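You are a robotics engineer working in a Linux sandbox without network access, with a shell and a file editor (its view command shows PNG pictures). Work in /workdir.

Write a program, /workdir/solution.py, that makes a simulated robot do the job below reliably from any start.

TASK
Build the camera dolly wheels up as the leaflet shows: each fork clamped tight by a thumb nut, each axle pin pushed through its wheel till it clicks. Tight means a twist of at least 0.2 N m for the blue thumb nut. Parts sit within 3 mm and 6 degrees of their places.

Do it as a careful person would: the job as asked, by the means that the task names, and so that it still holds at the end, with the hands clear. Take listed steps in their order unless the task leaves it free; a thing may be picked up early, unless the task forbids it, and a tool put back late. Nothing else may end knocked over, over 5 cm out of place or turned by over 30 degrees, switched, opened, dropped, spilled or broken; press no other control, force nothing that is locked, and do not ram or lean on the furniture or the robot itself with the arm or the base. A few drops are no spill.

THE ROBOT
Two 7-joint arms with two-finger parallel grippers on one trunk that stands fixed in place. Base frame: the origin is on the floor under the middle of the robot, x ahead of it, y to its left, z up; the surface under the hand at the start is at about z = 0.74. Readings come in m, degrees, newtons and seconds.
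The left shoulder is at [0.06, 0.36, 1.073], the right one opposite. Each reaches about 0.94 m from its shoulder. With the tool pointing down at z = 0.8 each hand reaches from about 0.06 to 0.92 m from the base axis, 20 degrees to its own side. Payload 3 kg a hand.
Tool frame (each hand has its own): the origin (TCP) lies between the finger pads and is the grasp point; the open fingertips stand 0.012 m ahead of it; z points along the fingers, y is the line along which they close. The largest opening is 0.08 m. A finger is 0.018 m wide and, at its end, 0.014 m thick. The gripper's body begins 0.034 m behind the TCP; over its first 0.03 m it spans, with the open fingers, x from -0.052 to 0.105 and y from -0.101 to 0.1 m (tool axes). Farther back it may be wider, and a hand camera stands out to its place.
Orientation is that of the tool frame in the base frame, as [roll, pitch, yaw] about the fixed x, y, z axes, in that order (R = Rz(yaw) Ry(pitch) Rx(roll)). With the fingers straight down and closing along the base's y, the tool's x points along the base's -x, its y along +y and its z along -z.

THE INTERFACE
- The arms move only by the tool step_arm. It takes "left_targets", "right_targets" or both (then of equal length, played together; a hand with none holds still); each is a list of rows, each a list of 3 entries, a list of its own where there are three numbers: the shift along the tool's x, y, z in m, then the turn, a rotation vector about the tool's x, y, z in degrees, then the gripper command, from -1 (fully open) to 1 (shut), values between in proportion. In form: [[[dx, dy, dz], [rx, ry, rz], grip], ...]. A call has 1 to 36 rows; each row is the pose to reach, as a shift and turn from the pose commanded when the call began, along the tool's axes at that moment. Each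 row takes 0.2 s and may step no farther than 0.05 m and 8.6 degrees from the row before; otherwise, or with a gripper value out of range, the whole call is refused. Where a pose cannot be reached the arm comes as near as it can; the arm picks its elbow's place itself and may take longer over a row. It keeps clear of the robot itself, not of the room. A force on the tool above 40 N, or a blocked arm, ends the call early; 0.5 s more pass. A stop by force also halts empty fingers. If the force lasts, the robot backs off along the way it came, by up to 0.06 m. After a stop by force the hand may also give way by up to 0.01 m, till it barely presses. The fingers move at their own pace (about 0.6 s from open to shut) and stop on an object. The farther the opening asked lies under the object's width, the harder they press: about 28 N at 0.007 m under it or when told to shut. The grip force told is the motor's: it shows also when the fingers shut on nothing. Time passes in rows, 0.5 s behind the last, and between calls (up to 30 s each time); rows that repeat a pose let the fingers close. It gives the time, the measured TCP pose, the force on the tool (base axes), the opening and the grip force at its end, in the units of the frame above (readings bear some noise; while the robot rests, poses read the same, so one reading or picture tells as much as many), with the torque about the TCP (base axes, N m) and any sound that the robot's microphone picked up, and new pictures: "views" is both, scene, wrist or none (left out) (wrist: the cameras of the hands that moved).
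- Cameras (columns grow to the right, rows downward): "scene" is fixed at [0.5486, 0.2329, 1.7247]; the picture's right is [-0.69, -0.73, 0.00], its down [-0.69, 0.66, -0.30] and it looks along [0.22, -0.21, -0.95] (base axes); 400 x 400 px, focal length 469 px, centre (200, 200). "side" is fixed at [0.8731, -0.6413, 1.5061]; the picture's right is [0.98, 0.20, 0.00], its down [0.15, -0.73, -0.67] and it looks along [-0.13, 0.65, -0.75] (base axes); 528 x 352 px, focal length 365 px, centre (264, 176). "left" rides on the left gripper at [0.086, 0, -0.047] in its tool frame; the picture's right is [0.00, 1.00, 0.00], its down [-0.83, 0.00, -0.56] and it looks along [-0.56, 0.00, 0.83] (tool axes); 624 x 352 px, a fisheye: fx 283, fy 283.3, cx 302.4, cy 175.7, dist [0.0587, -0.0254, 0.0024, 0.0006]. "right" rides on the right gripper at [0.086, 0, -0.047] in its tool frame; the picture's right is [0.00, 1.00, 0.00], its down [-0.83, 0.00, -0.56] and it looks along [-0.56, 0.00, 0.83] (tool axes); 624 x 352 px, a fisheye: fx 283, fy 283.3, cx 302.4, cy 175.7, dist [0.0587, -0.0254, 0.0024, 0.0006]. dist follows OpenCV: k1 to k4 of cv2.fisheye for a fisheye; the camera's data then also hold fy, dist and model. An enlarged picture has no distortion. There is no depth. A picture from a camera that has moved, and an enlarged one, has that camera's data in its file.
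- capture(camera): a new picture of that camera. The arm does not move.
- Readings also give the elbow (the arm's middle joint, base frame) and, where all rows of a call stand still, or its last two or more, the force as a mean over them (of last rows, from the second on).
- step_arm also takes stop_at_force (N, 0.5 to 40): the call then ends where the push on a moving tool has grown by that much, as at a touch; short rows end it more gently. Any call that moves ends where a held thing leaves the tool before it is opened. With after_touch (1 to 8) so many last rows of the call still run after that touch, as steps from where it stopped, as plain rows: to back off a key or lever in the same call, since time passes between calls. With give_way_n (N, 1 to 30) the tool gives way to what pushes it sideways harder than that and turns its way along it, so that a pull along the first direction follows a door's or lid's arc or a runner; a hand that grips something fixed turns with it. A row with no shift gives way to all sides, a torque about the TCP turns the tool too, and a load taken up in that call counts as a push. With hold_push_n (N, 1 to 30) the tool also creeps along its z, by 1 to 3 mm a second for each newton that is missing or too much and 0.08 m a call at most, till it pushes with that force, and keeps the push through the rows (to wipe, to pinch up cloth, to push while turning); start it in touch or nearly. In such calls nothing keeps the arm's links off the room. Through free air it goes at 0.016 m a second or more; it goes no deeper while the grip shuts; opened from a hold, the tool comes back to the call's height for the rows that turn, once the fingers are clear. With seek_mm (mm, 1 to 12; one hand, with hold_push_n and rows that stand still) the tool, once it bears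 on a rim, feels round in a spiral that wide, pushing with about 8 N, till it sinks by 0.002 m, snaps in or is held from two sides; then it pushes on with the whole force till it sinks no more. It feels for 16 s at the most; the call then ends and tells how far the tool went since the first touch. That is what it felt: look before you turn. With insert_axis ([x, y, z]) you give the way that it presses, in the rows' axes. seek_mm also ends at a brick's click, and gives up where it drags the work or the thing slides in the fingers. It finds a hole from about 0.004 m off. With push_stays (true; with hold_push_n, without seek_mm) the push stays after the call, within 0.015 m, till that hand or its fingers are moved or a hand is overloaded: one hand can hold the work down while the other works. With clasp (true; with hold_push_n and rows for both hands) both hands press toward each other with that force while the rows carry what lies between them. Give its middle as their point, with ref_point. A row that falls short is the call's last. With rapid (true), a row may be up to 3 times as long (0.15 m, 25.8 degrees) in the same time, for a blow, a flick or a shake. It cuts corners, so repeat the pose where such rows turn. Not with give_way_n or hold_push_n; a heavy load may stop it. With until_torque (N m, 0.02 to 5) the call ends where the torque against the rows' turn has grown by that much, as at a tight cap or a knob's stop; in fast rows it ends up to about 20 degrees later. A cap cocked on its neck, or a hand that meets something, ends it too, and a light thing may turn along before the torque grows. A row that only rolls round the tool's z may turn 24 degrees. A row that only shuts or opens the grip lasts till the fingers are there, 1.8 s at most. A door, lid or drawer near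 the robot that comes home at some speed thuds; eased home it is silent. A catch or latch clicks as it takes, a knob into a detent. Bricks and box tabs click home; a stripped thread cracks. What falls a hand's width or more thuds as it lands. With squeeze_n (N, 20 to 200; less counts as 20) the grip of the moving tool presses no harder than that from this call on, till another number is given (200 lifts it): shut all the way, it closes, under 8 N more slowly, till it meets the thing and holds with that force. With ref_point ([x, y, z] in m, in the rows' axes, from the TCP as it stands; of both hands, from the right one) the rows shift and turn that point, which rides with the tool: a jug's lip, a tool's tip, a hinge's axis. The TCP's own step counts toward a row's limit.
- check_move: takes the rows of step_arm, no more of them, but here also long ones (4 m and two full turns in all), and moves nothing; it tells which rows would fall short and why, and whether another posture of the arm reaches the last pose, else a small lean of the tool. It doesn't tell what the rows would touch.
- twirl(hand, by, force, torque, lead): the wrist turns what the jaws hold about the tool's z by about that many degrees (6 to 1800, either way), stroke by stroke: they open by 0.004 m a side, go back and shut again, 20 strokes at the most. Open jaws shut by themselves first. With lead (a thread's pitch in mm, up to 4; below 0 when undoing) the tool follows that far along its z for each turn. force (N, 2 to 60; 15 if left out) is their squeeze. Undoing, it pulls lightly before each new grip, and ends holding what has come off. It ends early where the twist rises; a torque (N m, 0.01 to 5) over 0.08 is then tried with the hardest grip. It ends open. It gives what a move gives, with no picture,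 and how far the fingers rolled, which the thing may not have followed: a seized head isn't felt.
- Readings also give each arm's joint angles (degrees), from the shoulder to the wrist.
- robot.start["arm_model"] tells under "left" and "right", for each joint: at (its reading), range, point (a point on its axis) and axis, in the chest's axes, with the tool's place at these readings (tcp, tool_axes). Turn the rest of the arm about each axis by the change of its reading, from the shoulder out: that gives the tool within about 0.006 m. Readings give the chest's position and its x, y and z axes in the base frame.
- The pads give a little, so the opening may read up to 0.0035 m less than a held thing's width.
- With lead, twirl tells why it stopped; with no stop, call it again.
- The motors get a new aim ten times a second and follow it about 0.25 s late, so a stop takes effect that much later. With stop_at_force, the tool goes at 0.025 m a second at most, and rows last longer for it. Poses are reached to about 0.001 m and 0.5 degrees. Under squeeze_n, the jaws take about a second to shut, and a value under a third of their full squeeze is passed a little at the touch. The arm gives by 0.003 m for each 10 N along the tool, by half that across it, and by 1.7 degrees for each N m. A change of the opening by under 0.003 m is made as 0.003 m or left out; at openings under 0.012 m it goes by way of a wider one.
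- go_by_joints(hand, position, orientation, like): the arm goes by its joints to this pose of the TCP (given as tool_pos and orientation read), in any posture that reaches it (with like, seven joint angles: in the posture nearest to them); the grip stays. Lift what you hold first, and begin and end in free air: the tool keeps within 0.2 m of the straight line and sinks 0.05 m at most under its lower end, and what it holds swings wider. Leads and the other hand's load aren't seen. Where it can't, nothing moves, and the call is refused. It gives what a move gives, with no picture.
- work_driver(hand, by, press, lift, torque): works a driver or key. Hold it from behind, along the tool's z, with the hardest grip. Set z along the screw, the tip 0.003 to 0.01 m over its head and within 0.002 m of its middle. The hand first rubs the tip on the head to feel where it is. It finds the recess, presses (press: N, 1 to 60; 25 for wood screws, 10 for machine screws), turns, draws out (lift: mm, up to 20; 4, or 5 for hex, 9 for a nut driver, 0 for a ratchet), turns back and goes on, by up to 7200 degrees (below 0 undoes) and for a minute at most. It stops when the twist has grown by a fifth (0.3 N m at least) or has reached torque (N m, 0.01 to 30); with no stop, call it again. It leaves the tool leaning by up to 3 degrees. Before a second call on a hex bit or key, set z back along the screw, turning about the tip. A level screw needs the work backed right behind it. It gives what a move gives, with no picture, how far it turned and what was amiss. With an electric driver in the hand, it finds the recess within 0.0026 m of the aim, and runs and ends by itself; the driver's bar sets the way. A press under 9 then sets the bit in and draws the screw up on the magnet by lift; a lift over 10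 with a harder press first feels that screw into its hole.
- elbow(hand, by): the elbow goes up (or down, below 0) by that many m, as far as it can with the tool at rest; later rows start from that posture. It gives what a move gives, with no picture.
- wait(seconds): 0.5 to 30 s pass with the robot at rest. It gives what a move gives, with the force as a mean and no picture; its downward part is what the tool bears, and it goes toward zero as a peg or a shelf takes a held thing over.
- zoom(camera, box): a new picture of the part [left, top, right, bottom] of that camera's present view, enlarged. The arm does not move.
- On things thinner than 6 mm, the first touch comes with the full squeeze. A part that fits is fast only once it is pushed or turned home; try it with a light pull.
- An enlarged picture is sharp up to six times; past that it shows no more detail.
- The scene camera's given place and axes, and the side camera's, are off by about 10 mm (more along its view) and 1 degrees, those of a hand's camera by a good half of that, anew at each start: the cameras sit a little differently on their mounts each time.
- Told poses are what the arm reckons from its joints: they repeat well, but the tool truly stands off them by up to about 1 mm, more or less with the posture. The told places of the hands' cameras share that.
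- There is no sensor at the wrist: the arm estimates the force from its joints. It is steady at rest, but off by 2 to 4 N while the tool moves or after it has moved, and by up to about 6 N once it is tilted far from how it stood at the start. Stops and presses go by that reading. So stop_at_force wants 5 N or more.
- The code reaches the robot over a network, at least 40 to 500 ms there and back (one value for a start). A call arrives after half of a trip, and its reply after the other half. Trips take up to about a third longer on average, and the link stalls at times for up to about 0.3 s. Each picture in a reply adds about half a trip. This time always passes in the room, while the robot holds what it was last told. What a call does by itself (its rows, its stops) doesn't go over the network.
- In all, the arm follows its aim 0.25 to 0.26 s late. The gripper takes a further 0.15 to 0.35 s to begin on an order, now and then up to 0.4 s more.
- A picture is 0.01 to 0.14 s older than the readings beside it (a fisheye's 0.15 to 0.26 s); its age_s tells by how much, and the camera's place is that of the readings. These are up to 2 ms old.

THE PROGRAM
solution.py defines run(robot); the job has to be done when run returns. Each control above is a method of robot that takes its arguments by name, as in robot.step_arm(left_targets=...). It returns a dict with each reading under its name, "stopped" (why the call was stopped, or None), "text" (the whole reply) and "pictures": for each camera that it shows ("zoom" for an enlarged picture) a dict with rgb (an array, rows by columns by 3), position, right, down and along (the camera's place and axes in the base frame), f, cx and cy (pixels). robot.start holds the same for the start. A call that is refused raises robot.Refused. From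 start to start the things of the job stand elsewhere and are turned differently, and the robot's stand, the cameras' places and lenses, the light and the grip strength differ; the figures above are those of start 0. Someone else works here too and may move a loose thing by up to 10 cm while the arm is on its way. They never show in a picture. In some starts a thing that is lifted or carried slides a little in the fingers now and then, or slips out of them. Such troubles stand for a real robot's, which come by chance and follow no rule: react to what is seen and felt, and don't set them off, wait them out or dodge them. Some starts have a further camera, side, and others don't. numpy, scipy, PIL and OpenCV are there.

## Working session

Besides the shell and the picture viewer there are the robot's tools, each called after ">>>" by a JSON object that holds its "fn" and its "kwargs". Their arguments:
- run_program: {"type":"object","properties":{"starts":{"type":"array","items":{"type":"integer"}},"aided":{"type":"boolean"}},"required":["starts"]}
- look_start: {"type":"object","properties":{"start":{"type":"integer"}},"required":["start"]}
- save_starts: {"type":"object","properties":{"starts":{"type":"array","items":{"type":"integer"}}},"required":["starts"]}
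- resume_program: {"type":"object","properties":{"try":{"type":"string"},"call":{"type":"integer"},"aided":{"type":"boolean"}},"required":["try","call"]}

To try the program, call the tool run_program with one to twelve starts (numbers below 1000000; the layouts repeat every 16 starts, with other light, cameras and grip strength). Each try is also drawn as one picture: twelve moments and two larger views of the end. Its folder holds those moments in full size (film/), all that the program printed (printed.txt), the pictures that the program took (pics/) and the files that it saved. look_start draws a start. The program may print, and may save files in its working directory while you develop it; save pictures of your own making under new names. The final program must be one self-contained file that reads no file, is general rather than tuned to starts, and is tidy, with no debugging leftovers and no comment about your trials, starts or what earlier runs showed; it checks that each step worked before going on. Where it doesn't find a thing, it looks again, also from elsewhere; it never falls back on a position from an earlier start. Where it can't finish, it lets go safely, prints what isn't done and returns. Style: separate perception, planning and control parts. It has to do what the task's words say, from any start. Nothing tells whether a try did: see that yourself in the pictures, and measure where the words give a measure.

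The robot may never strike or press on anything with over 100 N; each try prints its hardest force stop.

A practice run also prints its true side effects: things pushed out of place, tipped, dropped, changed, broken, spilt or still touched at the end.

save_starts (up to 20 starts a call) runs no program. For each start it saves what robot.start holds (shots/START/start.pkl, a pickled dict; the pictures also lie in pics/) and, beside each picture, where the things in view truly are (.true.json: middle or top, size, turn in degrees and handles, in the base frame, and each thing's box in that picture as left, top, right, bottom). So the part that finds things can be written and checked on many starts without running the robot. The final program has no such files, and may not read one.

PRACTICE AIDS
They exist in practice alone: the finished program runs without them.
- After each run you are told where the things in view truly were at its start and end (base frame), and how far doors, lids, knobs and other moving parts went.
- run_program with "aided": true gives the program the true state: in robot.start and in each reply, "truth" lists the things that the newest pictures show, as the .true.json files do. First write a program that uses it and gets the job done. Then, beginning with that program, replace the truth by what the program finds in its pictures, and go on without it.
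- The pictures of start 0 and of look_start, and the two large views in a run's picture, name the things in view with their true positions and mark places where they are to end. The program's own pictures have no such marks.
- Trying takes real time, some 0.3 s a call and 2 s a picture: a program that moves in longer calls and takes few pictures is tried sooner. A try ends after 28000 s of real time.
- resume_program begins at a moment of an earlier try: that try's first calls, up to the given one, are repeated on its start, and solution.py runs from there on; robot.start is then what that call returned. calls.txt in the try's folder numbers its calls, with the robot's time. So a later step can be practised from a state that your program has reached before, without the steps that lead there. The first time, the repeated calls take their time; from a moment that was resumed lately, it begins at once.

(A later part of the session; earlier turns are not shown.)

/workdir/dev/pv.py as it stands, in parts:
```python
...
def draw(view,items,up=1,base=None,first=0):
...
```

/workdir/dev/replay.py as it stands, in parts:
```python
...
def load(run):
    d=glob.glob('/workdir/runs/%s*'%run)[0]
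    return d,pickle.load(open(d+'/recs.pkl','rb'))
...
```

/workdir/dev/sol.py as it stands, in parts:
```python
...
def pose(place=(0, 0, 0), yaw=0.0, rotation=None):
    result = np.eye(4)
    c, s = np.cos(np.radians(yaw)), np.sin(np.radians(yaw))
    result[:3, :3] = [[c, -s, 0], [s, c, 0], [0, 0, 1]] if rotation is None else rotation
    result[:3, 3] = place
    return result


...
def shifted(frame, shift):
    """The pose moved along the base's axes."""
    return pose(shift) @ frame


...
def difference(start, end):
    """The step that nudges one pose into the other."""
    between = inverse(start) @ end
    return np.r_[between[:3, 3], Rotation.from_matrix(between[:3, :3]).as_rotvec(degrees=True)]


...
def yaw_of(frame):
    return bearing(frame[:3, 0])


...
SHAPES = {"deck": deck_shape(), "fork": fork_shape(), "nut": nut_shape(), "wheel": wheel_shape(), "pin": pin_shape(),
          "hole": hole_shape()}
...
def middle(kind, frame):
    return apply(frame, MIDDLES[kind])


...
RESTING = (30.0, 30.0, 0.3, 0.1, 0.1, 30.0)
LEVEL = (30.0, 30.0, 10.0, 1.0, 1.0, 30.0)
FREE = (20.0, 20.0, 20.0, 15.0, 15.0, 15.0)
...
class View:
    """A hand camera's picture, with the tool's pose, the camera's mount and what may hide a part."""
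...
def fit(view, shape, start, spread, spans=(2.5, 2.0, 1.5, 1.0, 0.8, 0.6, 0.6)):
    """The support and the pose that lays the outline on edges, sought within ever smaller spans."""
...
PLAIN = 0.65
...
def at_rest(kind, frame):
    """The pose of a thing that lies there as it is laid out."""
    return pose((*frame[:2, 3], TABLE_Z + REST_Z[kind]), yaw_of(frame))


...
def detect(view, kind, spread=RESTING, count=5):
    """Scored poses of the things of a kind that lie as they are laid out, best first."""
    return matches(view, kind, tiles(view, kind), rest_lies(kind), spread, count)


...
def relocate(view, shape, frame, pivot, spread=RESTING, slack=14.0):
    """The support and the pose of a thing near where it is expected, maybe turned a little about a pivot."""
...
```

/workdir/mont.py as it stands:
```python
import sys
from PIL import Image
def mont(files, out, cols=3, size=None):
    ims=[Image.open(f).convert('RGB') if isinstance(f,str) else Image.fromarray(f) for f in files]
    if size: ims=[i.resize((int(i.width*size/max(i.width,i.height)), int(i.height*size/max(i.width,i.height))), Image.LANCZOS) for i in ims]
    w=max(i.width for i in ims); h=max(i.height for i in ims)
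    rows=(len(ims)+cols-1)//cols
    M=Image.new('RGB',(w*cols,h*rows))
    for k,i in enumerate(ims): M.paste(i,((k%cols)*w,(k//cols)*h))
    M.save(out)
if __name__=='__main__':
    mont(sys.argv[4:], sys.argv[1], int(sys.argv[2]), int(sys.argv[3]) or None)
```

```bash
cd /workdir; for r in runs/03[35]_start*; do echo "== $r"; grep -E "heard|along_its_way.* pin|squeeze_pin" $r/log.txt | sed -E 's/ +/ /g; s/\[ /[/g; s/hd.*Tz/Tz/' | cut -c1-140; done | head -150
```

```text
== runs/033_start39
== runs/033_start40
1357.7 #521 along_its_way p82 pin 0.81 [15.9 0.3 -0.5 -0. 0.4 0.1]
1357.7 #521 == squeeze_pin right near right 15.9
1373.4 #525 r 9 [657.6 -171. 796. ] Tz 0.12 w47.3/29 j7 -131.9 heard: snap
1380.0 #530 along_its_way p83 pin 0.86 [-0.1 -0.3 0.2 0. -0.1 -0.2]
1422.9 #548 along_its_way p87 pin 0.86 [15.9 0.1 -0.3 -0. 0.2 0.1]
1422.9 #548 == squeeze_pin left near left 15.9
1438.3 #552 l 9 [622. 57.7 796.5] Tz -0.24 w47.3/28 j7 -123.3 heard: snap
1445.0 #557 along_its_way p88 pin 0.91 [-0.7 0.3 0.1 -0. -0.1 0.2]
1478.0 #573 along_its_way p92 pin 0.77 [15.5 -0.1 0.2 0. -0. -0.1]
1478.0 #573 == squeeze_pin left far left 15.5
1493.5 #577 l 9 [740. 79. 795.9] Tz -0.15 w47.3/28 j7 -134.3 heard: snap
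1500.1 #582 along_its_way p93 pin 0.91 [0.1 0.1 0.4 0. -0.2 0.1]
1586.9 #614 along_its_way p99 pin 0.82 [16.2 0.4 -0.6 -0. 0.4 0.3]
1586.9 #614 == squeeze_pin right far right 16.2
1602.8 #618 r 9 [776.7 -147.3 795.8] Tz -0.07 w47.5/27 j7 -147.7 heard: snap
1609.7 #623 along_its_way p100 pin 0.78 [-0.3 -0.2 0.1 0. -0.1 -0.1]
== runs/033_start41
1312.7 #578 along_its_way p75 pin 0.83 [15.1 0. -0.1 0. 0.2 0. ]
1312.7 #578 == squeeze_pin right near right 15.1
1327.0 #582 r 9 [598.2 -123.4 796.1] Tz 0.06 w47.2/25 j7 -118.5 heard: snap
1333.2 #587 along_its_way p76 pin 0.85 [0.1 -0.2 0.1 -0. -0.1 -0. ]
1363.6 #603 along_its_way p80 pin 0.82 [15.1 0.2 -0.2 -0. 0.3 0.1]
1363.6 #603 == squeeze_pin right far right 15.1
1378.5 #607 r 9 [713.5 -148.7 796.1] Tz 0.12 w47.2/25 j7 -129.4 heard: snap
1384.5 #612 along_its_way p81 pin 0.83 [0.1 -0.3 0.1 -0. -0.2 -0.2]
1421.4 #630 along_its_way p85 pin 0.87 [15.2 0. -0.3 -0. 0.2 0.1]
1421.4 #630 == squeeze_pin left near left 15.2
1435.5 #634 l 9 [639.3 102.6 796.1] Tz -0.1 w47.2/25 j7 -150.7 heard: snap
1441.6 #639 along_its_way p86 pin 0.89 [-0.1 0.1 -0.1 -0. 0.2 -0.1]
1472.2 #655 along_its_way p90 pin 0.87 [15.5 0. -0.3 -0. 0.2 0.1]
1472.2 #655 == squeeze_pin left far left 15.5
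1486.7 #659 l 9 [756.9 82.9 795.6] Tz -0.04 w47.2/25 j7 -158.2 heard: snap
1493.1 #664 along_its_way p91 pin 0.86 [-0.2 0.1 -0.1 -0. 0. 0.1]
== runs/033_start42
1083.6 #494 along_its_way p72 pin 0.80 [15.6 0. -0.1 -0. 0.4 -0. ]
1083.6 #494 == squeeze_pin left near left 15.6
1097.3 #498 l 9 [588.1 -4.3 796.5] Tz 0.1 w47.1/38 j7 -109.5 heard: snap
1103.0 #503 along_its_way p73 pin 0.97 [-0.2 0.2 0.2 0. -0.2 0.2]
1136.5 #521 along_its_way p77 pin 0.89 [15.4 -0.1 0. 0. 0.2 -0. ]
1136.5 #521 == squeeze_pin right near right 15.4
1150.3 #525 r 9 [683.1 -214.6 796.6] Tz 0.05 w47.1/38 j7 -167.6 heard: snap
1155.9 #530 along_its_way p78 pin 0.95 [0.1 -0.2 0.1 0. -0.1 -0.1]
1184.8 #546 along_its_way p82 pin 0.89 [15.8 0.2 -0.1 -0. 0.3 0.1]
1184.8 #546 == squeeze_pin right far right 15.8
1198.9 #550 r 9 [794.1 -168.8 796.3] Tz -0.11 w47.3/38 j7 -175.3 heard: snap
1204.5 #555 along_its_way p83 pin 0.96 [0. -0.1 0.4 -0. -0.3 -0.2]
1239.9 #573 along_its_way p87 pin 0.85 [15.4 0. -0.3 -0. 0.3 -0.1]
1239.9 #573 == squeeze_pin left far left 15.4
1253.7 #577 l 9 [699.9 41.3 797.3] Tz -0.22 w47.1/38 j7 -116.4 heard: snap
1259.6 #582 along_its_way p88 pin 0.95 [-0.1 0.1 -0.1 -0. 0. 0.1]
== runs/035_start43
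1148.6 #523 along_its_way p71 pin 0.86 [15.3 -0.1 -0.2 -0. 0.2 -0.1]
1148.6 #523 == squeeze_pin left near left 15.3
1162.5 #527 l 9 [618.4 77.9 796.4] Tz 0.2 w47.2/43 j7 -128.3 heard: snap
1168.3 #532 along_its_way p72 pin 0.87 [0. 0.2 -0. -0. -0.1 0.2]
1197.9 #548 along_its_way p76 pin 0.89 [15.4 -0.1 -0.3 -0. 0.2 -0.1]
1197.9 #548 == squeeze_pin left far left 15.4
1212.3 #552 l 9 [738.1 97.1 796.1] Tz 0.01 w47.2/43 j7 -137.9 heard: snap
1218.1 #557 along_its_way p77 pin 0.89 [0. 0.3 0.2 0. -0.2 0.2]
1253.9 #575 along_its_way p81 pin 0.86 [15.9 0.1 0.1 -0. -0.1 0. ]
1253.9 #575 == squeeze_pin right near right 15.9
1268.0 #579 r 9 [649.6 -150.2 796.3] Tz -0.01 w47.2/43 j7 -145.8 heard: snap
1273.8 #584 along_its_way p82 pin 0.94 [0.1 0. 0.2 -0. -0. 0.1]
1302.6 #600 along_its_way p86 pin 0.85 [15.6 0.1 0.2 -0. -0.1 0.1]
1302.6 #600 == squeeze_pin right far right 15.6
1317.2 #604 r 9 [769.5 -136.7 797.1] Tz 0.04 w46.9/43 j7 -155.7 heard: snap
1323.2 #609 along_its_way p87 pin 0.85 [0.3 -0.2 0.4 -0. -0.2 -0.1]
== runs/035_start44
1184.5 #584 along_its_way p71 pin 0.84 [15.7 0. 0.1 0. -0. -0. ]
1184.5 #584 == squeeze_pin right near right 15.7
1198.1 #588 r 9 [631.4 -192.2 796.1] Tz 0.28 w47.2/31 j7 -154.8 heard: snap
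1203.3 #593 along_its_way p72 pin 0.96 [0. -0. 0.4 0. -0.2 -0.1]
1238.7 #611 along_its_way p76 pin 0.83 [15.9 -0.1 -0.4 -0. 0.5 -0.1]
1238.7 #611 == squeeze_pin left near left 15.9
1252.4 #615 l 9 [596.3 35.9 796.4] Tz -0.35 w47.2/30 j7 -125.6 heard: snap
1257.6 #620 along_its_way p77 pin 0.90 [0.1 0.1 -0. -0. 0.1 -0.1]
1286.0 #636 along_its_way p81 pin 0.86 [15.7 -0. -0.4 -0. 0.5 -0.2]
1286.0 #636 == squeeze_pin left far left 15.7
1300.2 #640 l 9 [717.9 55.2 796.2] Tz -0.14 w47.2/30 j7 -137.5 heard: snap
1305.5 #645 along_its_way p82 pin 0.94 [-0.1 0.2 -0.1 -0. 0. 0.1]
1371.8 #669 along_its_way p89 pin 0.91 [15.7 -0.2 -0.1 0. -0. -0.2]
1371.8 #669 == squeeze_pin right far right 15.7
1385.5 #673 r 9 [748.5 -173.7 795.4] Tz 0.22 w47.2/30 j7 -155.0 heard: snap
1390.7 #678 along_its_way p90 pin 0.99 [-0. -0. -0.1 0. -0. -0.1]
== runs/035_start46
1184.0 #532 along_its_way p66 pin 0.91 [15.4 -0.3 -0.2 -0. 0.4 -0.3]
1184.0 #532 == squeeze_pin left near left 15.4
1198.2 #536 l 9 [619.6 72.7 795.7] Tz -0.04 w47.1/33 j7 -137.8 heard: snap
1204.2 #541 along_its_way p67 pin 0.98 [-0.1 -0. 0. -0. -0.1 0.1]
1241.3 #559 along_its_way p71 pin 0.83 [15.8 0.1 -0.2 0. 0.4 0.1]
1241.3 #559 == squeeze_pin right near right 15.8
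1255.7 #563 r 9 [590.7 -155. 796.2] Tz -0.09 w47.1/34 j7 -129.8 heard: snap
1261.6 #568 along_its_way p72 pin 0.91 [0.2 -0.1 0.1 -0. -0.1 -0. ]
1291.3 #584 along_its_way p76 pin 0.90 [15.5 0. -0.1 0. 0.1 -0. ]
1291.3 #584 == squeeze_pin right far right 15.5
1305.8 #588 r 9 [708.3 -174.2 796.1] Tz 0.24 w47.1/33 j7 -137.8 heard: snap
1312.0 #593 along_its_way p77 pin 0.94 [0. -0.2 0.1 -0. -0.1 -0.1]
1347.8 #611 along_its_way p81 pin 0.90 [15.7 -0.2 -0.3 -0. 0.4 -0.1]
1347.8 #611 == squeeze_pin left far left 15.7
1362.3 #615 l 9 [740.8 54.9 796.5] Tz 0.12 w47.1/33 j7 -146.4 heard: snap
1368.0 #620 along_its_way p82 pin 0.97 [-0. 0.2 0. -0. -0.2 0.3]
== runs/035_start55
1163.3 #527 along_its_way p72 pin 0.83 [15.6 -0. -0.2 -0. 0.1 -0. ]
1163.3 #527 == squeeze_pin left near left 15.6
1177.3 #531 l 9 [626.5 72.3 796.3] Tz 0.16 w47.1/39 j7 -130.5 heard: snap
1182.8 #536 along_its_way p73 pin 0.78 [-0.1 0.2 0.1 0. -0. 0.1]
1218.1 #554 along_its_way p77 pin 0.87 [15.3 0.1 -0.1 -0. 0.2 -0.2]
1218.1 #554 == squeeze_pin right near right 15.3
1231.9 #558 r 9 [653.2 -159.5 796.6] Tz 0.06 w47.3/40 j7 -166.1 heard: snap
1237.6 #563 along_its_way p78 pin 0.77 [0. 0.1 0.3 0. -0.3 -0.2]
1274.1 #581 along_its_way p82 pin 0.75 [15.5 -0.3 -0.3 -0. 0.3 -0.2]
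1274.1 #581 == squeeze_pin left far left 15.5
1288.2 #585 l 9 [743.9 85.3 796. ] Tz 0.05 w47.1/39 j7 -136.2 heard: snap
1293.9 #590 along_its_way p83 pin 0.77 [0. 0.2 0.2 0. -0.2 0.3]
1329.3 #608 along_its_way p87 pin 0.87 [15.8 0.2 -0.3 0. 0.4 0.3]
1329.3 #608 == squeeze_pin right far right 15.8
1343.5 #612 r 9 [774.5 -145.2 796.3] Tz -0.01 w47.3/39 j7 -161.5 heard: snap
1349.7 #617 along_its_way p88 pin 0.91 [0.1 -0.2 0.2 0. -0.2 -0.2]
```

View /workdir/runs/036_start49/film.png

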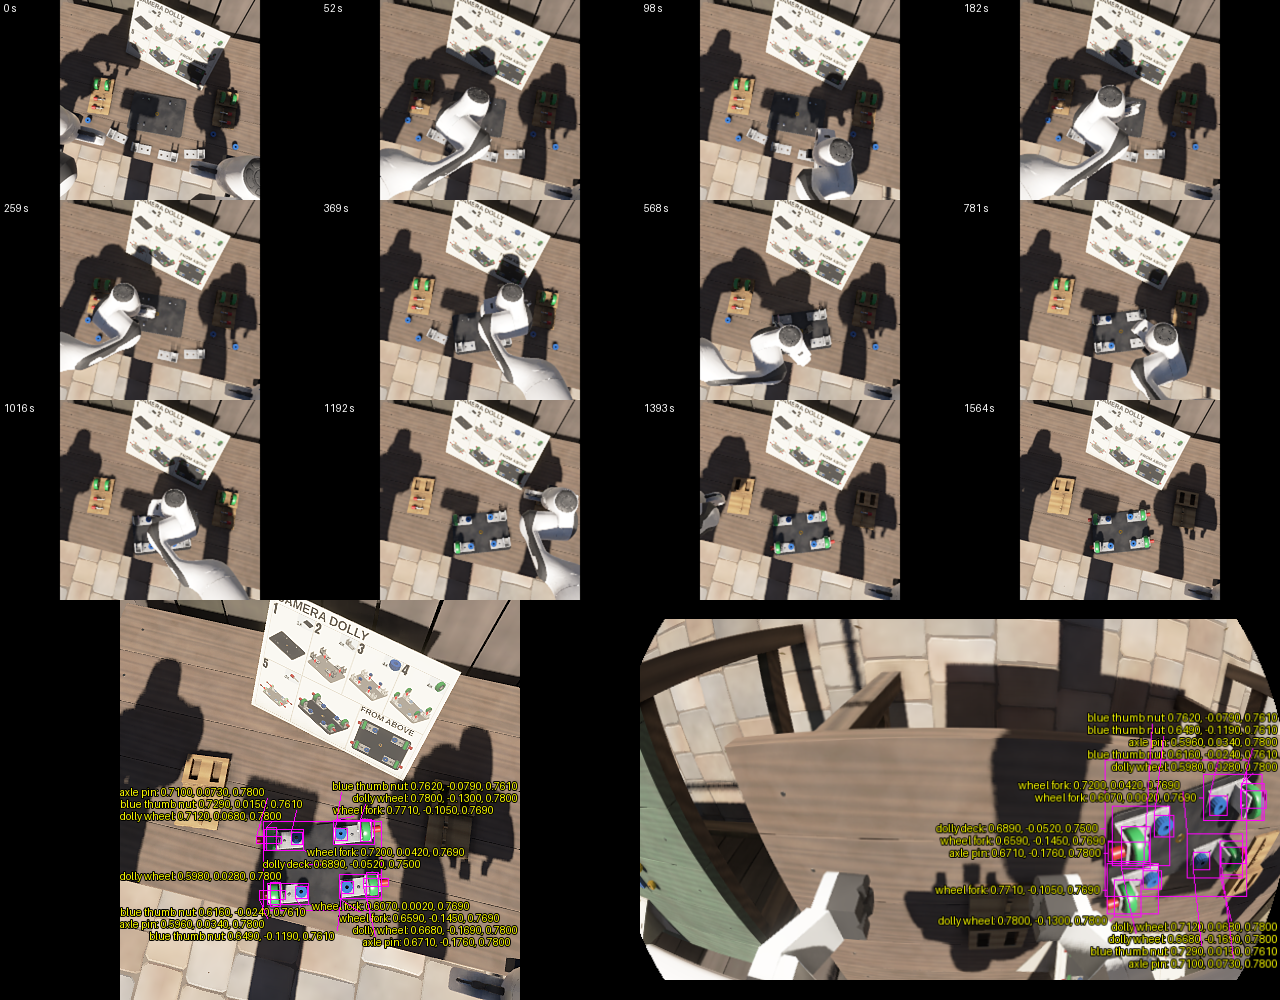

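```bash
cd /workdir; ls runs/036_start49; ls runs/036_start49/pics | wc -l; sed -n '505,641p' runs/036_start49/calls.txt | cut -c1-150 | awk 'NR<100'
```

```text
calls.txt
film
film.png
pics
printed.txt
solution.py
196
505 1233.3 s step_arm
506 1233.8 s zoom
507 1236.2 s step_arm
508 1237.6 s step_arm
509 1240.9 s step_arm
510 1242.7 s step_arm
511 1244.5 s step_arm
512 1245.8 s step_arm
513 1246.3 s zoom
514 1250.3 s step_arm
515 1250.8 s zoom
516 1252.6 s step_arm
517 1255.3 s step_arm
518 1257.3 s step_arm
519 1259.1 s step_arm
520 1262.7 s step_arm
521 1263.2 s zoom
522 1265.9 s step_arm
523 1267.3 s step_arm
524 1269.8 s step_arm
525 1270.3 s zoom
526 1272.8 s step_arm
527 1274.6 s step_arm
528 1278.2 s step_arm
529 1278.7 s zoom
530 1281.8 s step_arm
531 1283.4 s step_arm
532 1286.0 s step_arm
533 1293.6 s step_arm
534 1295.0 s step_arm
535 1297.1 s step_arm
536 1298.9 s step_arm
537 1300.4 s step_arm
538 1300.9 s zoom
539 1307.9 s step_arm
540 1310.5 s step_arm
541 1314.0 s step_arm
542 1314.5 s zoom
543 1316.3 s step_arm
544 1319.1 s step_arm
545 1320.8 s step_arm
546 1322.6 s step_arm
547 1326.6 s step_arm
548 1327.0 s zoom
549 1330.2 s step_arm
550 1331.6 s step_arm
551 1334.2 s step_arm
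552 1334.7 s zoom
553 1336.6 s step_arm
554 1338.4 s step_arm
555 1342.0 s step_arm
556 1342.4 s zoom
557 1345.8 s step_arm
558 1347.6 s step_arm
559 1350.2 s step_arm
560 1357.8 s step_arm
561 1359.1 s step_arm
562 1361.3 s step_arm
563 1363.1 s step_arm
564 1364.4 s step_arm
565 1364.9 s zoom
566 1371.0 s step_arm
567 1371.4 s zoom
568 1373.7 s step_arm
569 1376.5 s step_arm
570 1378.2 s step_arm
571 1380.0 s step_arm
572 1385.5 s step_arm
573 1386.6 s step_arm
574 1389.4 s step_arm
575 1391.4 s step_arm
576 1393.2 s step_arm
577 1397.4 s step_arm
578 1397.9 s zoom
579 1408.0 s step_arm
580 1408.5 s zoom
581 1410.9 s step_arm
582 1413.5 s step_arm
583 1415.2 s step_arm
584 1417.0 s step_arm
585 1421.4 s step_arm
586 1421.9 s zoom
587 1425.3 s step_arm
588 1426.8 s step_arm
589 1429.1 s step_arm
590 1429.5 s zoom
591 1431.7 s step_arm
592 1433.5 s step_arm
593 1437.1 s step_arm
594 1437.5 s zoom
595 1440.7 s step_arm
596 1442.3 s step_arm
597 1444.8 s step_arm
598 1452.4 s step_arm
599 1453.8 s step_arm
600 1455.8 s step_arm
601 1457.5 s step_arm
602 1459.0 s step_arm
603 1459.5 s zoom
```

```bash
cd /workdir; ls runs/036_start49/pics/*.png | tail -32 | xargs -n1 basename | tr '\n' ' '; grep -n zoom runs/036_start49/calls.txt | tail -32 | tr '\n' ';'; sed -n '603,641p' runs/036_start49/calls.txt | tr '\n' ';'; python3 mont.py m1.png 6 260 $(ls runs/036_start49/pics/*.png | tail -30)
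```

```text
526_zoom.png 533_zoom.png 537_zoom.png 543_zoom.png 550_zoom.png 552_zoom.png 558_zoom.png 565_zoom.png 567_zoom.png 574_zoom.png 578_zoom.png 582_zoom.png 591_zoom.png 595_zoom.png 602_zoom.png 606_zoom.png 610_zoom.png 619_zoom.png 621_zoom.png 633_zoom.png 635_zoom.png 641_zoom.png 645_zoom.png 649_zoom.png 658_zoom.png 663_zoom.png 670_zoom.png 672_zoom.png 678_zoom.png 682_zoom.png 686_zoom.png 696_zoom.png 475:475 1170.7 s zoom;482:482 1183.0 s zoom;485:485 1192.0 s zoom;491:491 1204.7 s zoom;498:498 1216.8 s zoom;500:500 1220.9 s zoom;506:506 1233.8 s zoom;513:513 1246.3 s zoom;515:515 1250.8 s zoom;521:521 1263.2 s zoom;525:525 1270.3 s zoom;529:529 1278.7 s zoom;538:538 1300.9 s zoom;542:542 1314.5 s zoom;548:548 1327.0 s zoom;552:552 1334.7 s zoom;556:556 1342.4 s zoom;565:565 1364.9 s zoom;567:567 1371.4 s zoom;578:578 1397.9 s zoom;580:580 1408.5 s zoom;586:586 1421.9 s zoom;590:590 1429.5 s zoom;594:594 1437.5 s zoom;603:603 1459.5 s zoom;607:607 1471.8 s zoom;614:614 1487.1 s zoom;616:616 1503.7 s zoom;622:622 1516.1 s zoom;626:626 1523.7 s zoom;630:630 1532.2 s zoom;639:639 1554.5 s zoom;603 1459.5 s zoom;604 1466.0 s step_arm;605 1467.6 s step_arm;606 1471.4 s step_arm;607 1471.8 s zoom;608 1474.5 s step_arm;609 1477.4 s step_arm;610 1478.8 s step_arm;611 1480.4 s step_arm;612 1485.4 s step_arm;613 1486.6 s step_arm;614 1487.1 s zoom;615 1503.2 s step_arm;616 1503.7 s zoom;617 1505.7 s step_arm;618 1508.3 s step_arm;619 1510.1 s step_arm;620 1511.9 s step_arm;621 1515.5 s step_arm;622 1516.1 s zoom;623 1519.3 s step_arm;624 1520.7 s step_arm;625 1523.2 s step_arm;626 1523.7 s zoom;627 1526.1 s step_arm;628 1527.8 s step_arm;629 1531.8 s step_arm;630 1532.2 s zoom;631 1535.8 s step_arm;632 1537.3 s step_arm;633 1539.9 s step_arm;634 1547.5 s step_arm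;635 1548.9 s step_arm;636 1550.9 s step_arm;637 1552.6 s step_arm;638 1554.0 s step_arm;639 1554.5 s zoom;640 1561.1 s step_arm;641 1563.7 s step_arm;
```

View /workdir/m1.png

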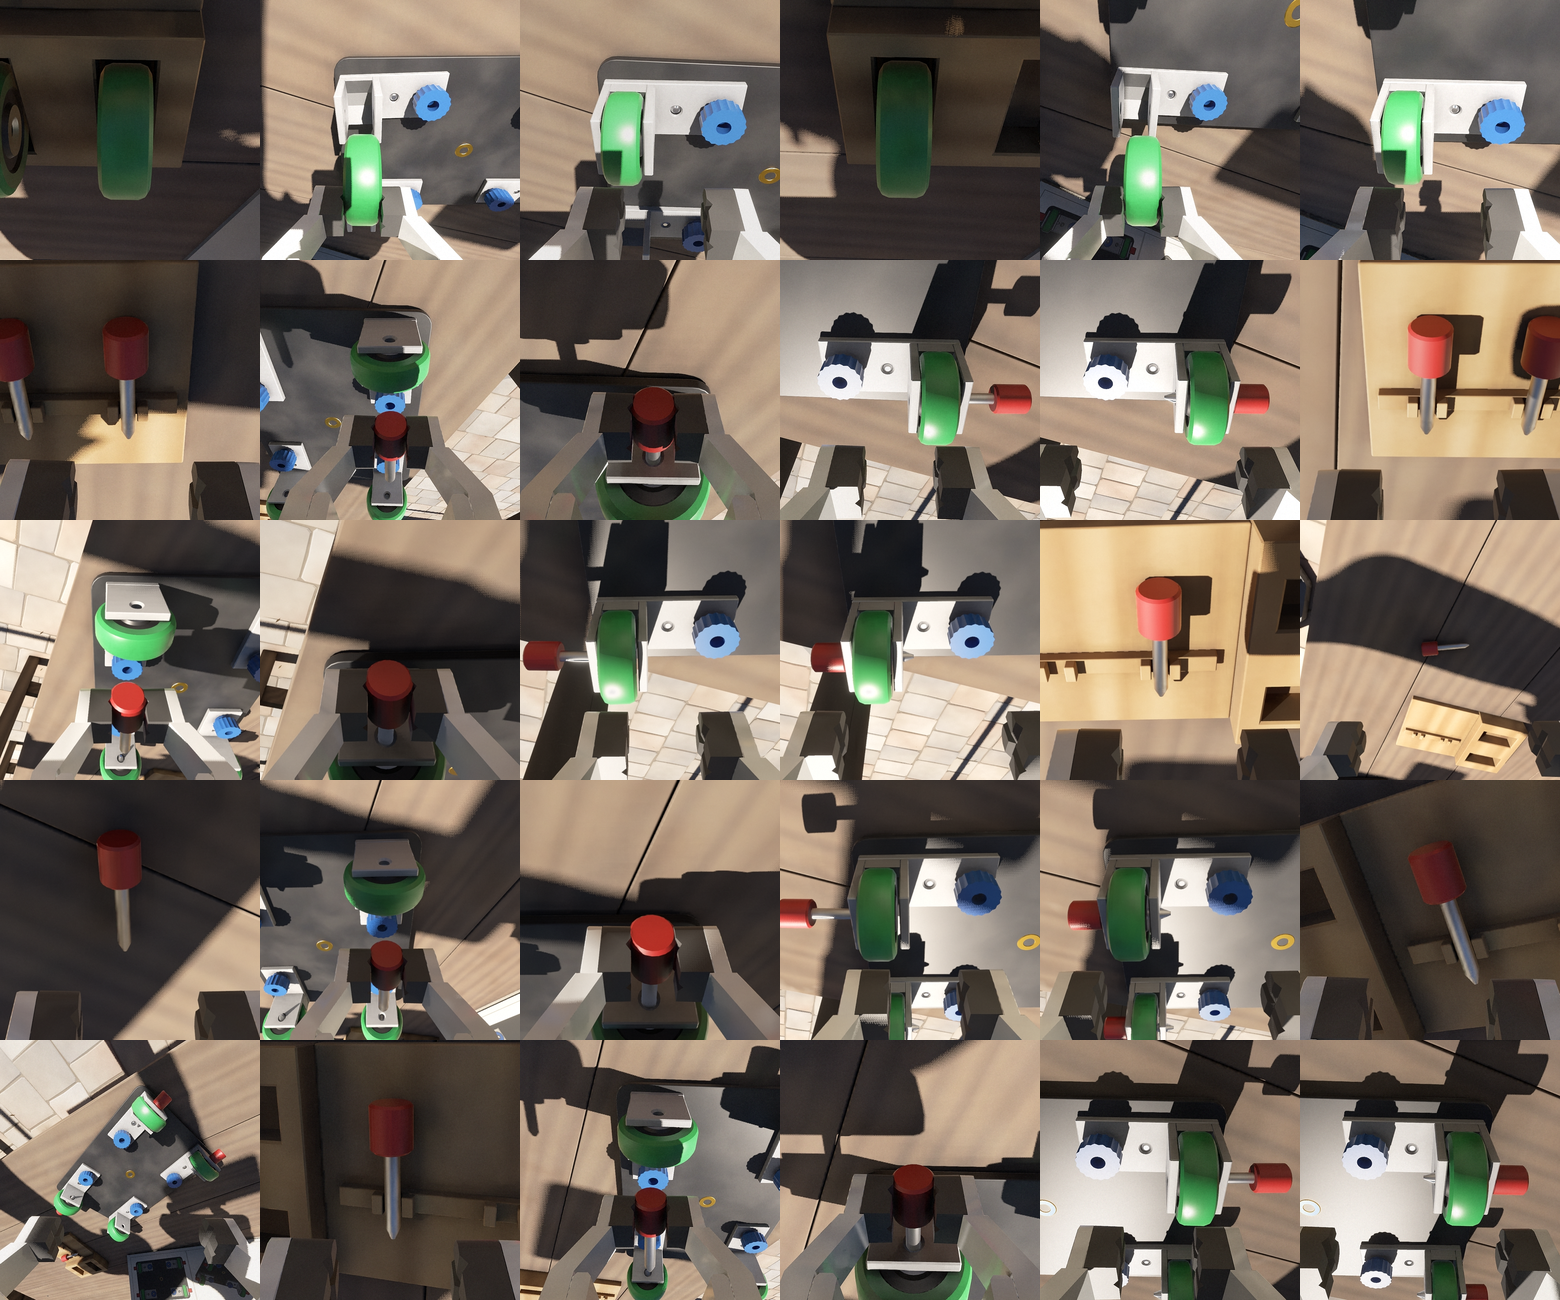

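```bash
cd /workdir/dev; cat ../runs/036_start49/pics/663_zoom.json; cat > t_pic.py <<'E'
from pv import *
import json
def told(path):
    j=json.load(open(path+'.json')); j['rgb']=np.ascontiguousarray(cv2.imread(path+'.png')[...,::-1])
    C=pose(1000*np.array(j['position']),rotation=np.column_stack([j['right'],j['down'],j['along']]))
    U,_,V=np.linalg.svd(C[:3,:3]); C[:3,:3]=U@V
    # the zoom's axes point at the box; only the camera pose matters here
    return View(j,C,np.eye(4),0)
if __name__=='__main__':
    ims=[]
    for n in(663,672):
        v=told('../runs/036_start49/pics/%d_zoom'%n); v.blockers=[]
        print(v.camera[:3,3],v.rgb.mean())
        f=detect(v,'pin',LEVEL)
        for s,x in f: print(n,s,x[:3,3],yaw_of(x))
        ims.append(draw(v,[(SHAPES['pin'],x) for s,x in f[:1]]))
    cv2.imwrite('../m1.png',np.clip(np.hstack(ims)[...,::-1]*2.0,0,255))
E
python3 t_pic.py; cat t_syn.py; cat dry.py
```

```text
{"position": [0.7978, -0.3823, 0.8803], "right": [-0.9211, 0.3063, -0.2402], "down": [0.2233, 0.9213, 0.3183], "along": [0.3187, 0.2395, -0.917], "f": 966.6, "cx": 305.6, "cy": 211.7, "age_s": 0.169}[ 797.8 -382.3  880.3] 51.285211894586894
663 0.8741365757999131 [ 838.83 -338.    753.13] -89.037663222112
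663 0.5274162055445437 [ 838.97 -356.11  753.85] 91.17007560070036
[ 806.3 -386.9  890.3] 50.518474002849004
672 0.8546367546318495 [ 841.02 -338.54  753.3 ] -89.12895410891127
672 0.55802923684491 [ 841.22 -356.59  753.78] 91.06754224308094
from dry import *
rng=np.random.default_rng(0); arms=[A('left'),A('right')]
res=[]
for it in range(int(sys.argv[1])):
    sign=1 if it%3 else -1
    c=np.array([rng.uniform(880,925),rng.uniform(160,280) if sign>0 else rng.uniform(-340,-215),0]); yaw=rng.uniform(-36,36)
    R=pose(c,yaw); b=Bench(); b.deck=pose((690,-30,740),90)
    for s in b.sites: s.parts=['fork','nut']
    for y in(-25,25): b.note('wheel',R@pose((0,y,771),90))
    for x in(-68,-110): b.note('pin',R@pose((x,14*sign,755.5),90*sign))
    arm=arms[sign<0]; out=''; b.things=lambda without=None,b=b:[('deck',pose((0,0,0)))]+[(k,p) for k in STEPS for p in b.loose[k] if p is not without]
    for k in('wheel','pin'):
        for _ in range(2):
            plan=next_rack_pull(b,arms,k)
            if plan:
                pin=plan[2]; b.note_rack_pull(pin,-RACK_PULL*np.sign(pin[0,1])*pin[:3,1]); out+='P'
            m=next_move(b,arms,k,arm)
            if m: b.forget(k,m[2]); m[3].parts.append(k); out+='1'
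            else: out+='0'
    if '0' in out: print(c.round(),round(yaw),out)
    res.append(out)
print(sum('P' in f for f in res),sum('0' in f for f in res),len(res))
"""Kinematic dry run of the planner on the 16 layouts."""
from t4 import *
class A:
    def __init__(s,side): s.side=side; s.reach=Reach(1 if side=='left' else -1); s.load=None; s.tool=tool_pose((650,0,850),0)
def bench_of(k):
    T=layout(k); b=Bench(); get=lambda n:[t for t in T if n in t['name']]
    C=lambda t:1000*np.array(t['centre'])
    d=get('deck')[0]; b.deck=pose((*C(d)[:2],740),d['yaw']+180)
    for t in get('fork'): b.note('fork',pose((*C(t)[:2],740),t['yaw'])@pose((-28,0,0)))
    for t in get('nut'): b.note('nut',pose((*C(t)[:2],740)))
    W=get('dolly wheel')
    for t in W: b.note('wheel',pose((*C(t)[:2],771),t['yaw']-90))
    for sign in(1,-1):
        y=[t['yaw']-90 for t in W if C(t)[1]*sign>0][0]; y=y if np.sin(np.radians(y))*sign>0 else y+180
        P=[C(t) for t in get('pin') if C(t)[1]*sign>0]
        if len(P)==1: P.append(P[0]+42*np.array([np.cos(np.radians(y+90)),np.sin(np.radians(y+90)),0]))
        for p in P: b.note('pin',pose((*p[:2],755.5),y)@pose((9,0,0)))
    return b
def dry(k,verbose=False):
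    b=bench_of(k); arms=[A('left'),A('right')]; act=arms[1]; out=[]; t0=time.time(); worst=99
    for _ in range(24):
        kind=next(filter(b.due,STEPS),None)
        if not kind: break
        m=next_move(b,arms,kind,act)
        if m:
            c,act,part,site=m
            g=cheapest(grasps_for(b,act.reach,kind,site,mounting_grasps(b,act.reach,kind,part)))
            room=clearance(g.tool,g.width,b.obstacles(part))
            own=own_arm(b.deck,site,arms) is act
            out.append('%s%s%s%s(r%d%s)'%(kind[0],act.side[0].upper(),site.name[0],'' if own else '!X',room,',l%d'%lean_of(g.tool) if lean_of(g.tool)>1 else ''))
            b.forget(kind,part); site.parts.append(kind)
        elif all(site_excess(b.deck,s,own_arm(b.deck,s,arms))>-3 for s in b.due(kind)):
            p=next_pull(b,arms,kind)
            if not p: out.append('NOPULL'); break
            decks=dragged(b.deck,p.site,p.shift)
            dep=max([intrusion(decks,apply(f,SHAPES[o].points),0) for o in('fork','nut') for f in b.loose[o]])
            b.deck=decks[-1]
            out.append('\n    PULL %s %s %s c%d -> %s/%d hit %d rack %d ex %s %s\n   '%(p.arm.side,p.site.name,p.shift[:2],p.cost,b.deck[:2,3].round(),yaw_of(b.deck),dep,intrusion(decks,b.rack_points(),0),[int(site_excess(b.deck,s,own_arm(b.deck,s,arms))) for s in b.sites],'WAY' if p.in_the_way else ''))
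        else: out.append('SHIFT'); break
    print(k,'%.0fs'%(time.time()-t0),' '.join(out))
if __name__=='__main__':
    for k in (list(map(int,sys.argv[1:])) or range(16)): dry(k)[ WARN:0@4.407] global loadsave.cpp:1063 imwrite_ Unsupported depth image for selected encoder is fallbacked to CV_8U.
```

View /workdir/m1.png

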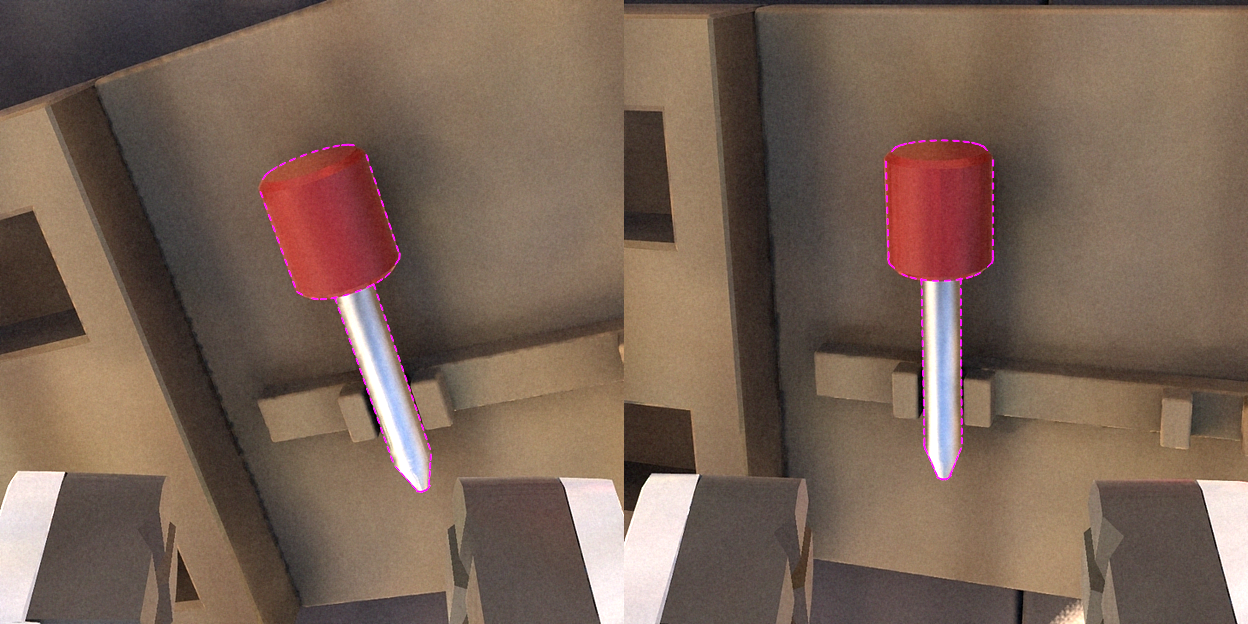

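```bash
cd /workdir/dev; cat > t_rel.py <<'E'
from t_pic import *
v=told('../runs/036_start49/pics/663_zoom'); v.blockers=[]
true=at_rest('pin',detect(v,'pin')[0][1]); true=fit(v,SHAPES['pin'],true,RESTING)[1]; m=middle('pin',true)
for dy in(-30,-25,-20,-15,15,20,25,30):
    row=[]
    for sh in((0,0),(4,0),(-4,0),(0,4),(0,-4),(8,0),(-8,0)):
        start=shifted(pose(m,dy)@pose(-m)@true,(*sh,0))
        s,f=relocate(v,SHAPES['pin'],start,middle('pin',start))
        if s<PLAIN:
            s2,f2=relocate(v,SHAPES['pin'],start,middle('pin',start),FREE)
            if s2>s+.1: s,f=s2,f2
        d=difference(true,f); row.append('%.2f(%.0f,%.0f)'%(s,np.linalg.norm(d[:3]),np.linalg.norm(d[3:])))
    print(dy,*row)
E
python3 t_rel.py
```

```text
-30 0.30(2,13) 0.27(2,13) 0.30(2,13) 0.31(2,13) 0.30(2,13) 0.28(1,12) 0.27(2,13)
-25 0.37(2,9) 0.34(1,10) 0.38(2,9) 0.38(2,9) 0.37(1,9) 0.38(2,9) 0.34(1,10)
-20 0.81(0,0) 0.81(0,0) 0.81(0,0) 0.81(0,0) 0.81(0,0) 0.81(0,0) 0.81(0,0)
-15 0.81(0,0) 0.81(0,0) 0.81(0,0) 0.81(0,0) 0.81(0,0) 0.81(0,0) 0.81(0,0)
15 0.81(0,0) 0.81(0,0) 0.81(0,0) 0.81(0,0) 0.81(0,0) 0.81(0,0) 0.81(0,0)
20 0.81(0,0) 0.81(0,0) 0.81(0,0) 0.81(0,0) 0.81(0,0) 0.81(0,0) 0.81(0,0)
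25 0.38(1,8) 0.34(2,10) 0.39(1,8) 0.39(1,8) 0.37(1,9) 0.39(1,8) 0.34(2,10)
30 0.32(1,12) 0.31(2,12) 0.30(2,13) 0.29(2,13) 0.29(2,13) 0.30(2,13) 0.27(1,15)
```

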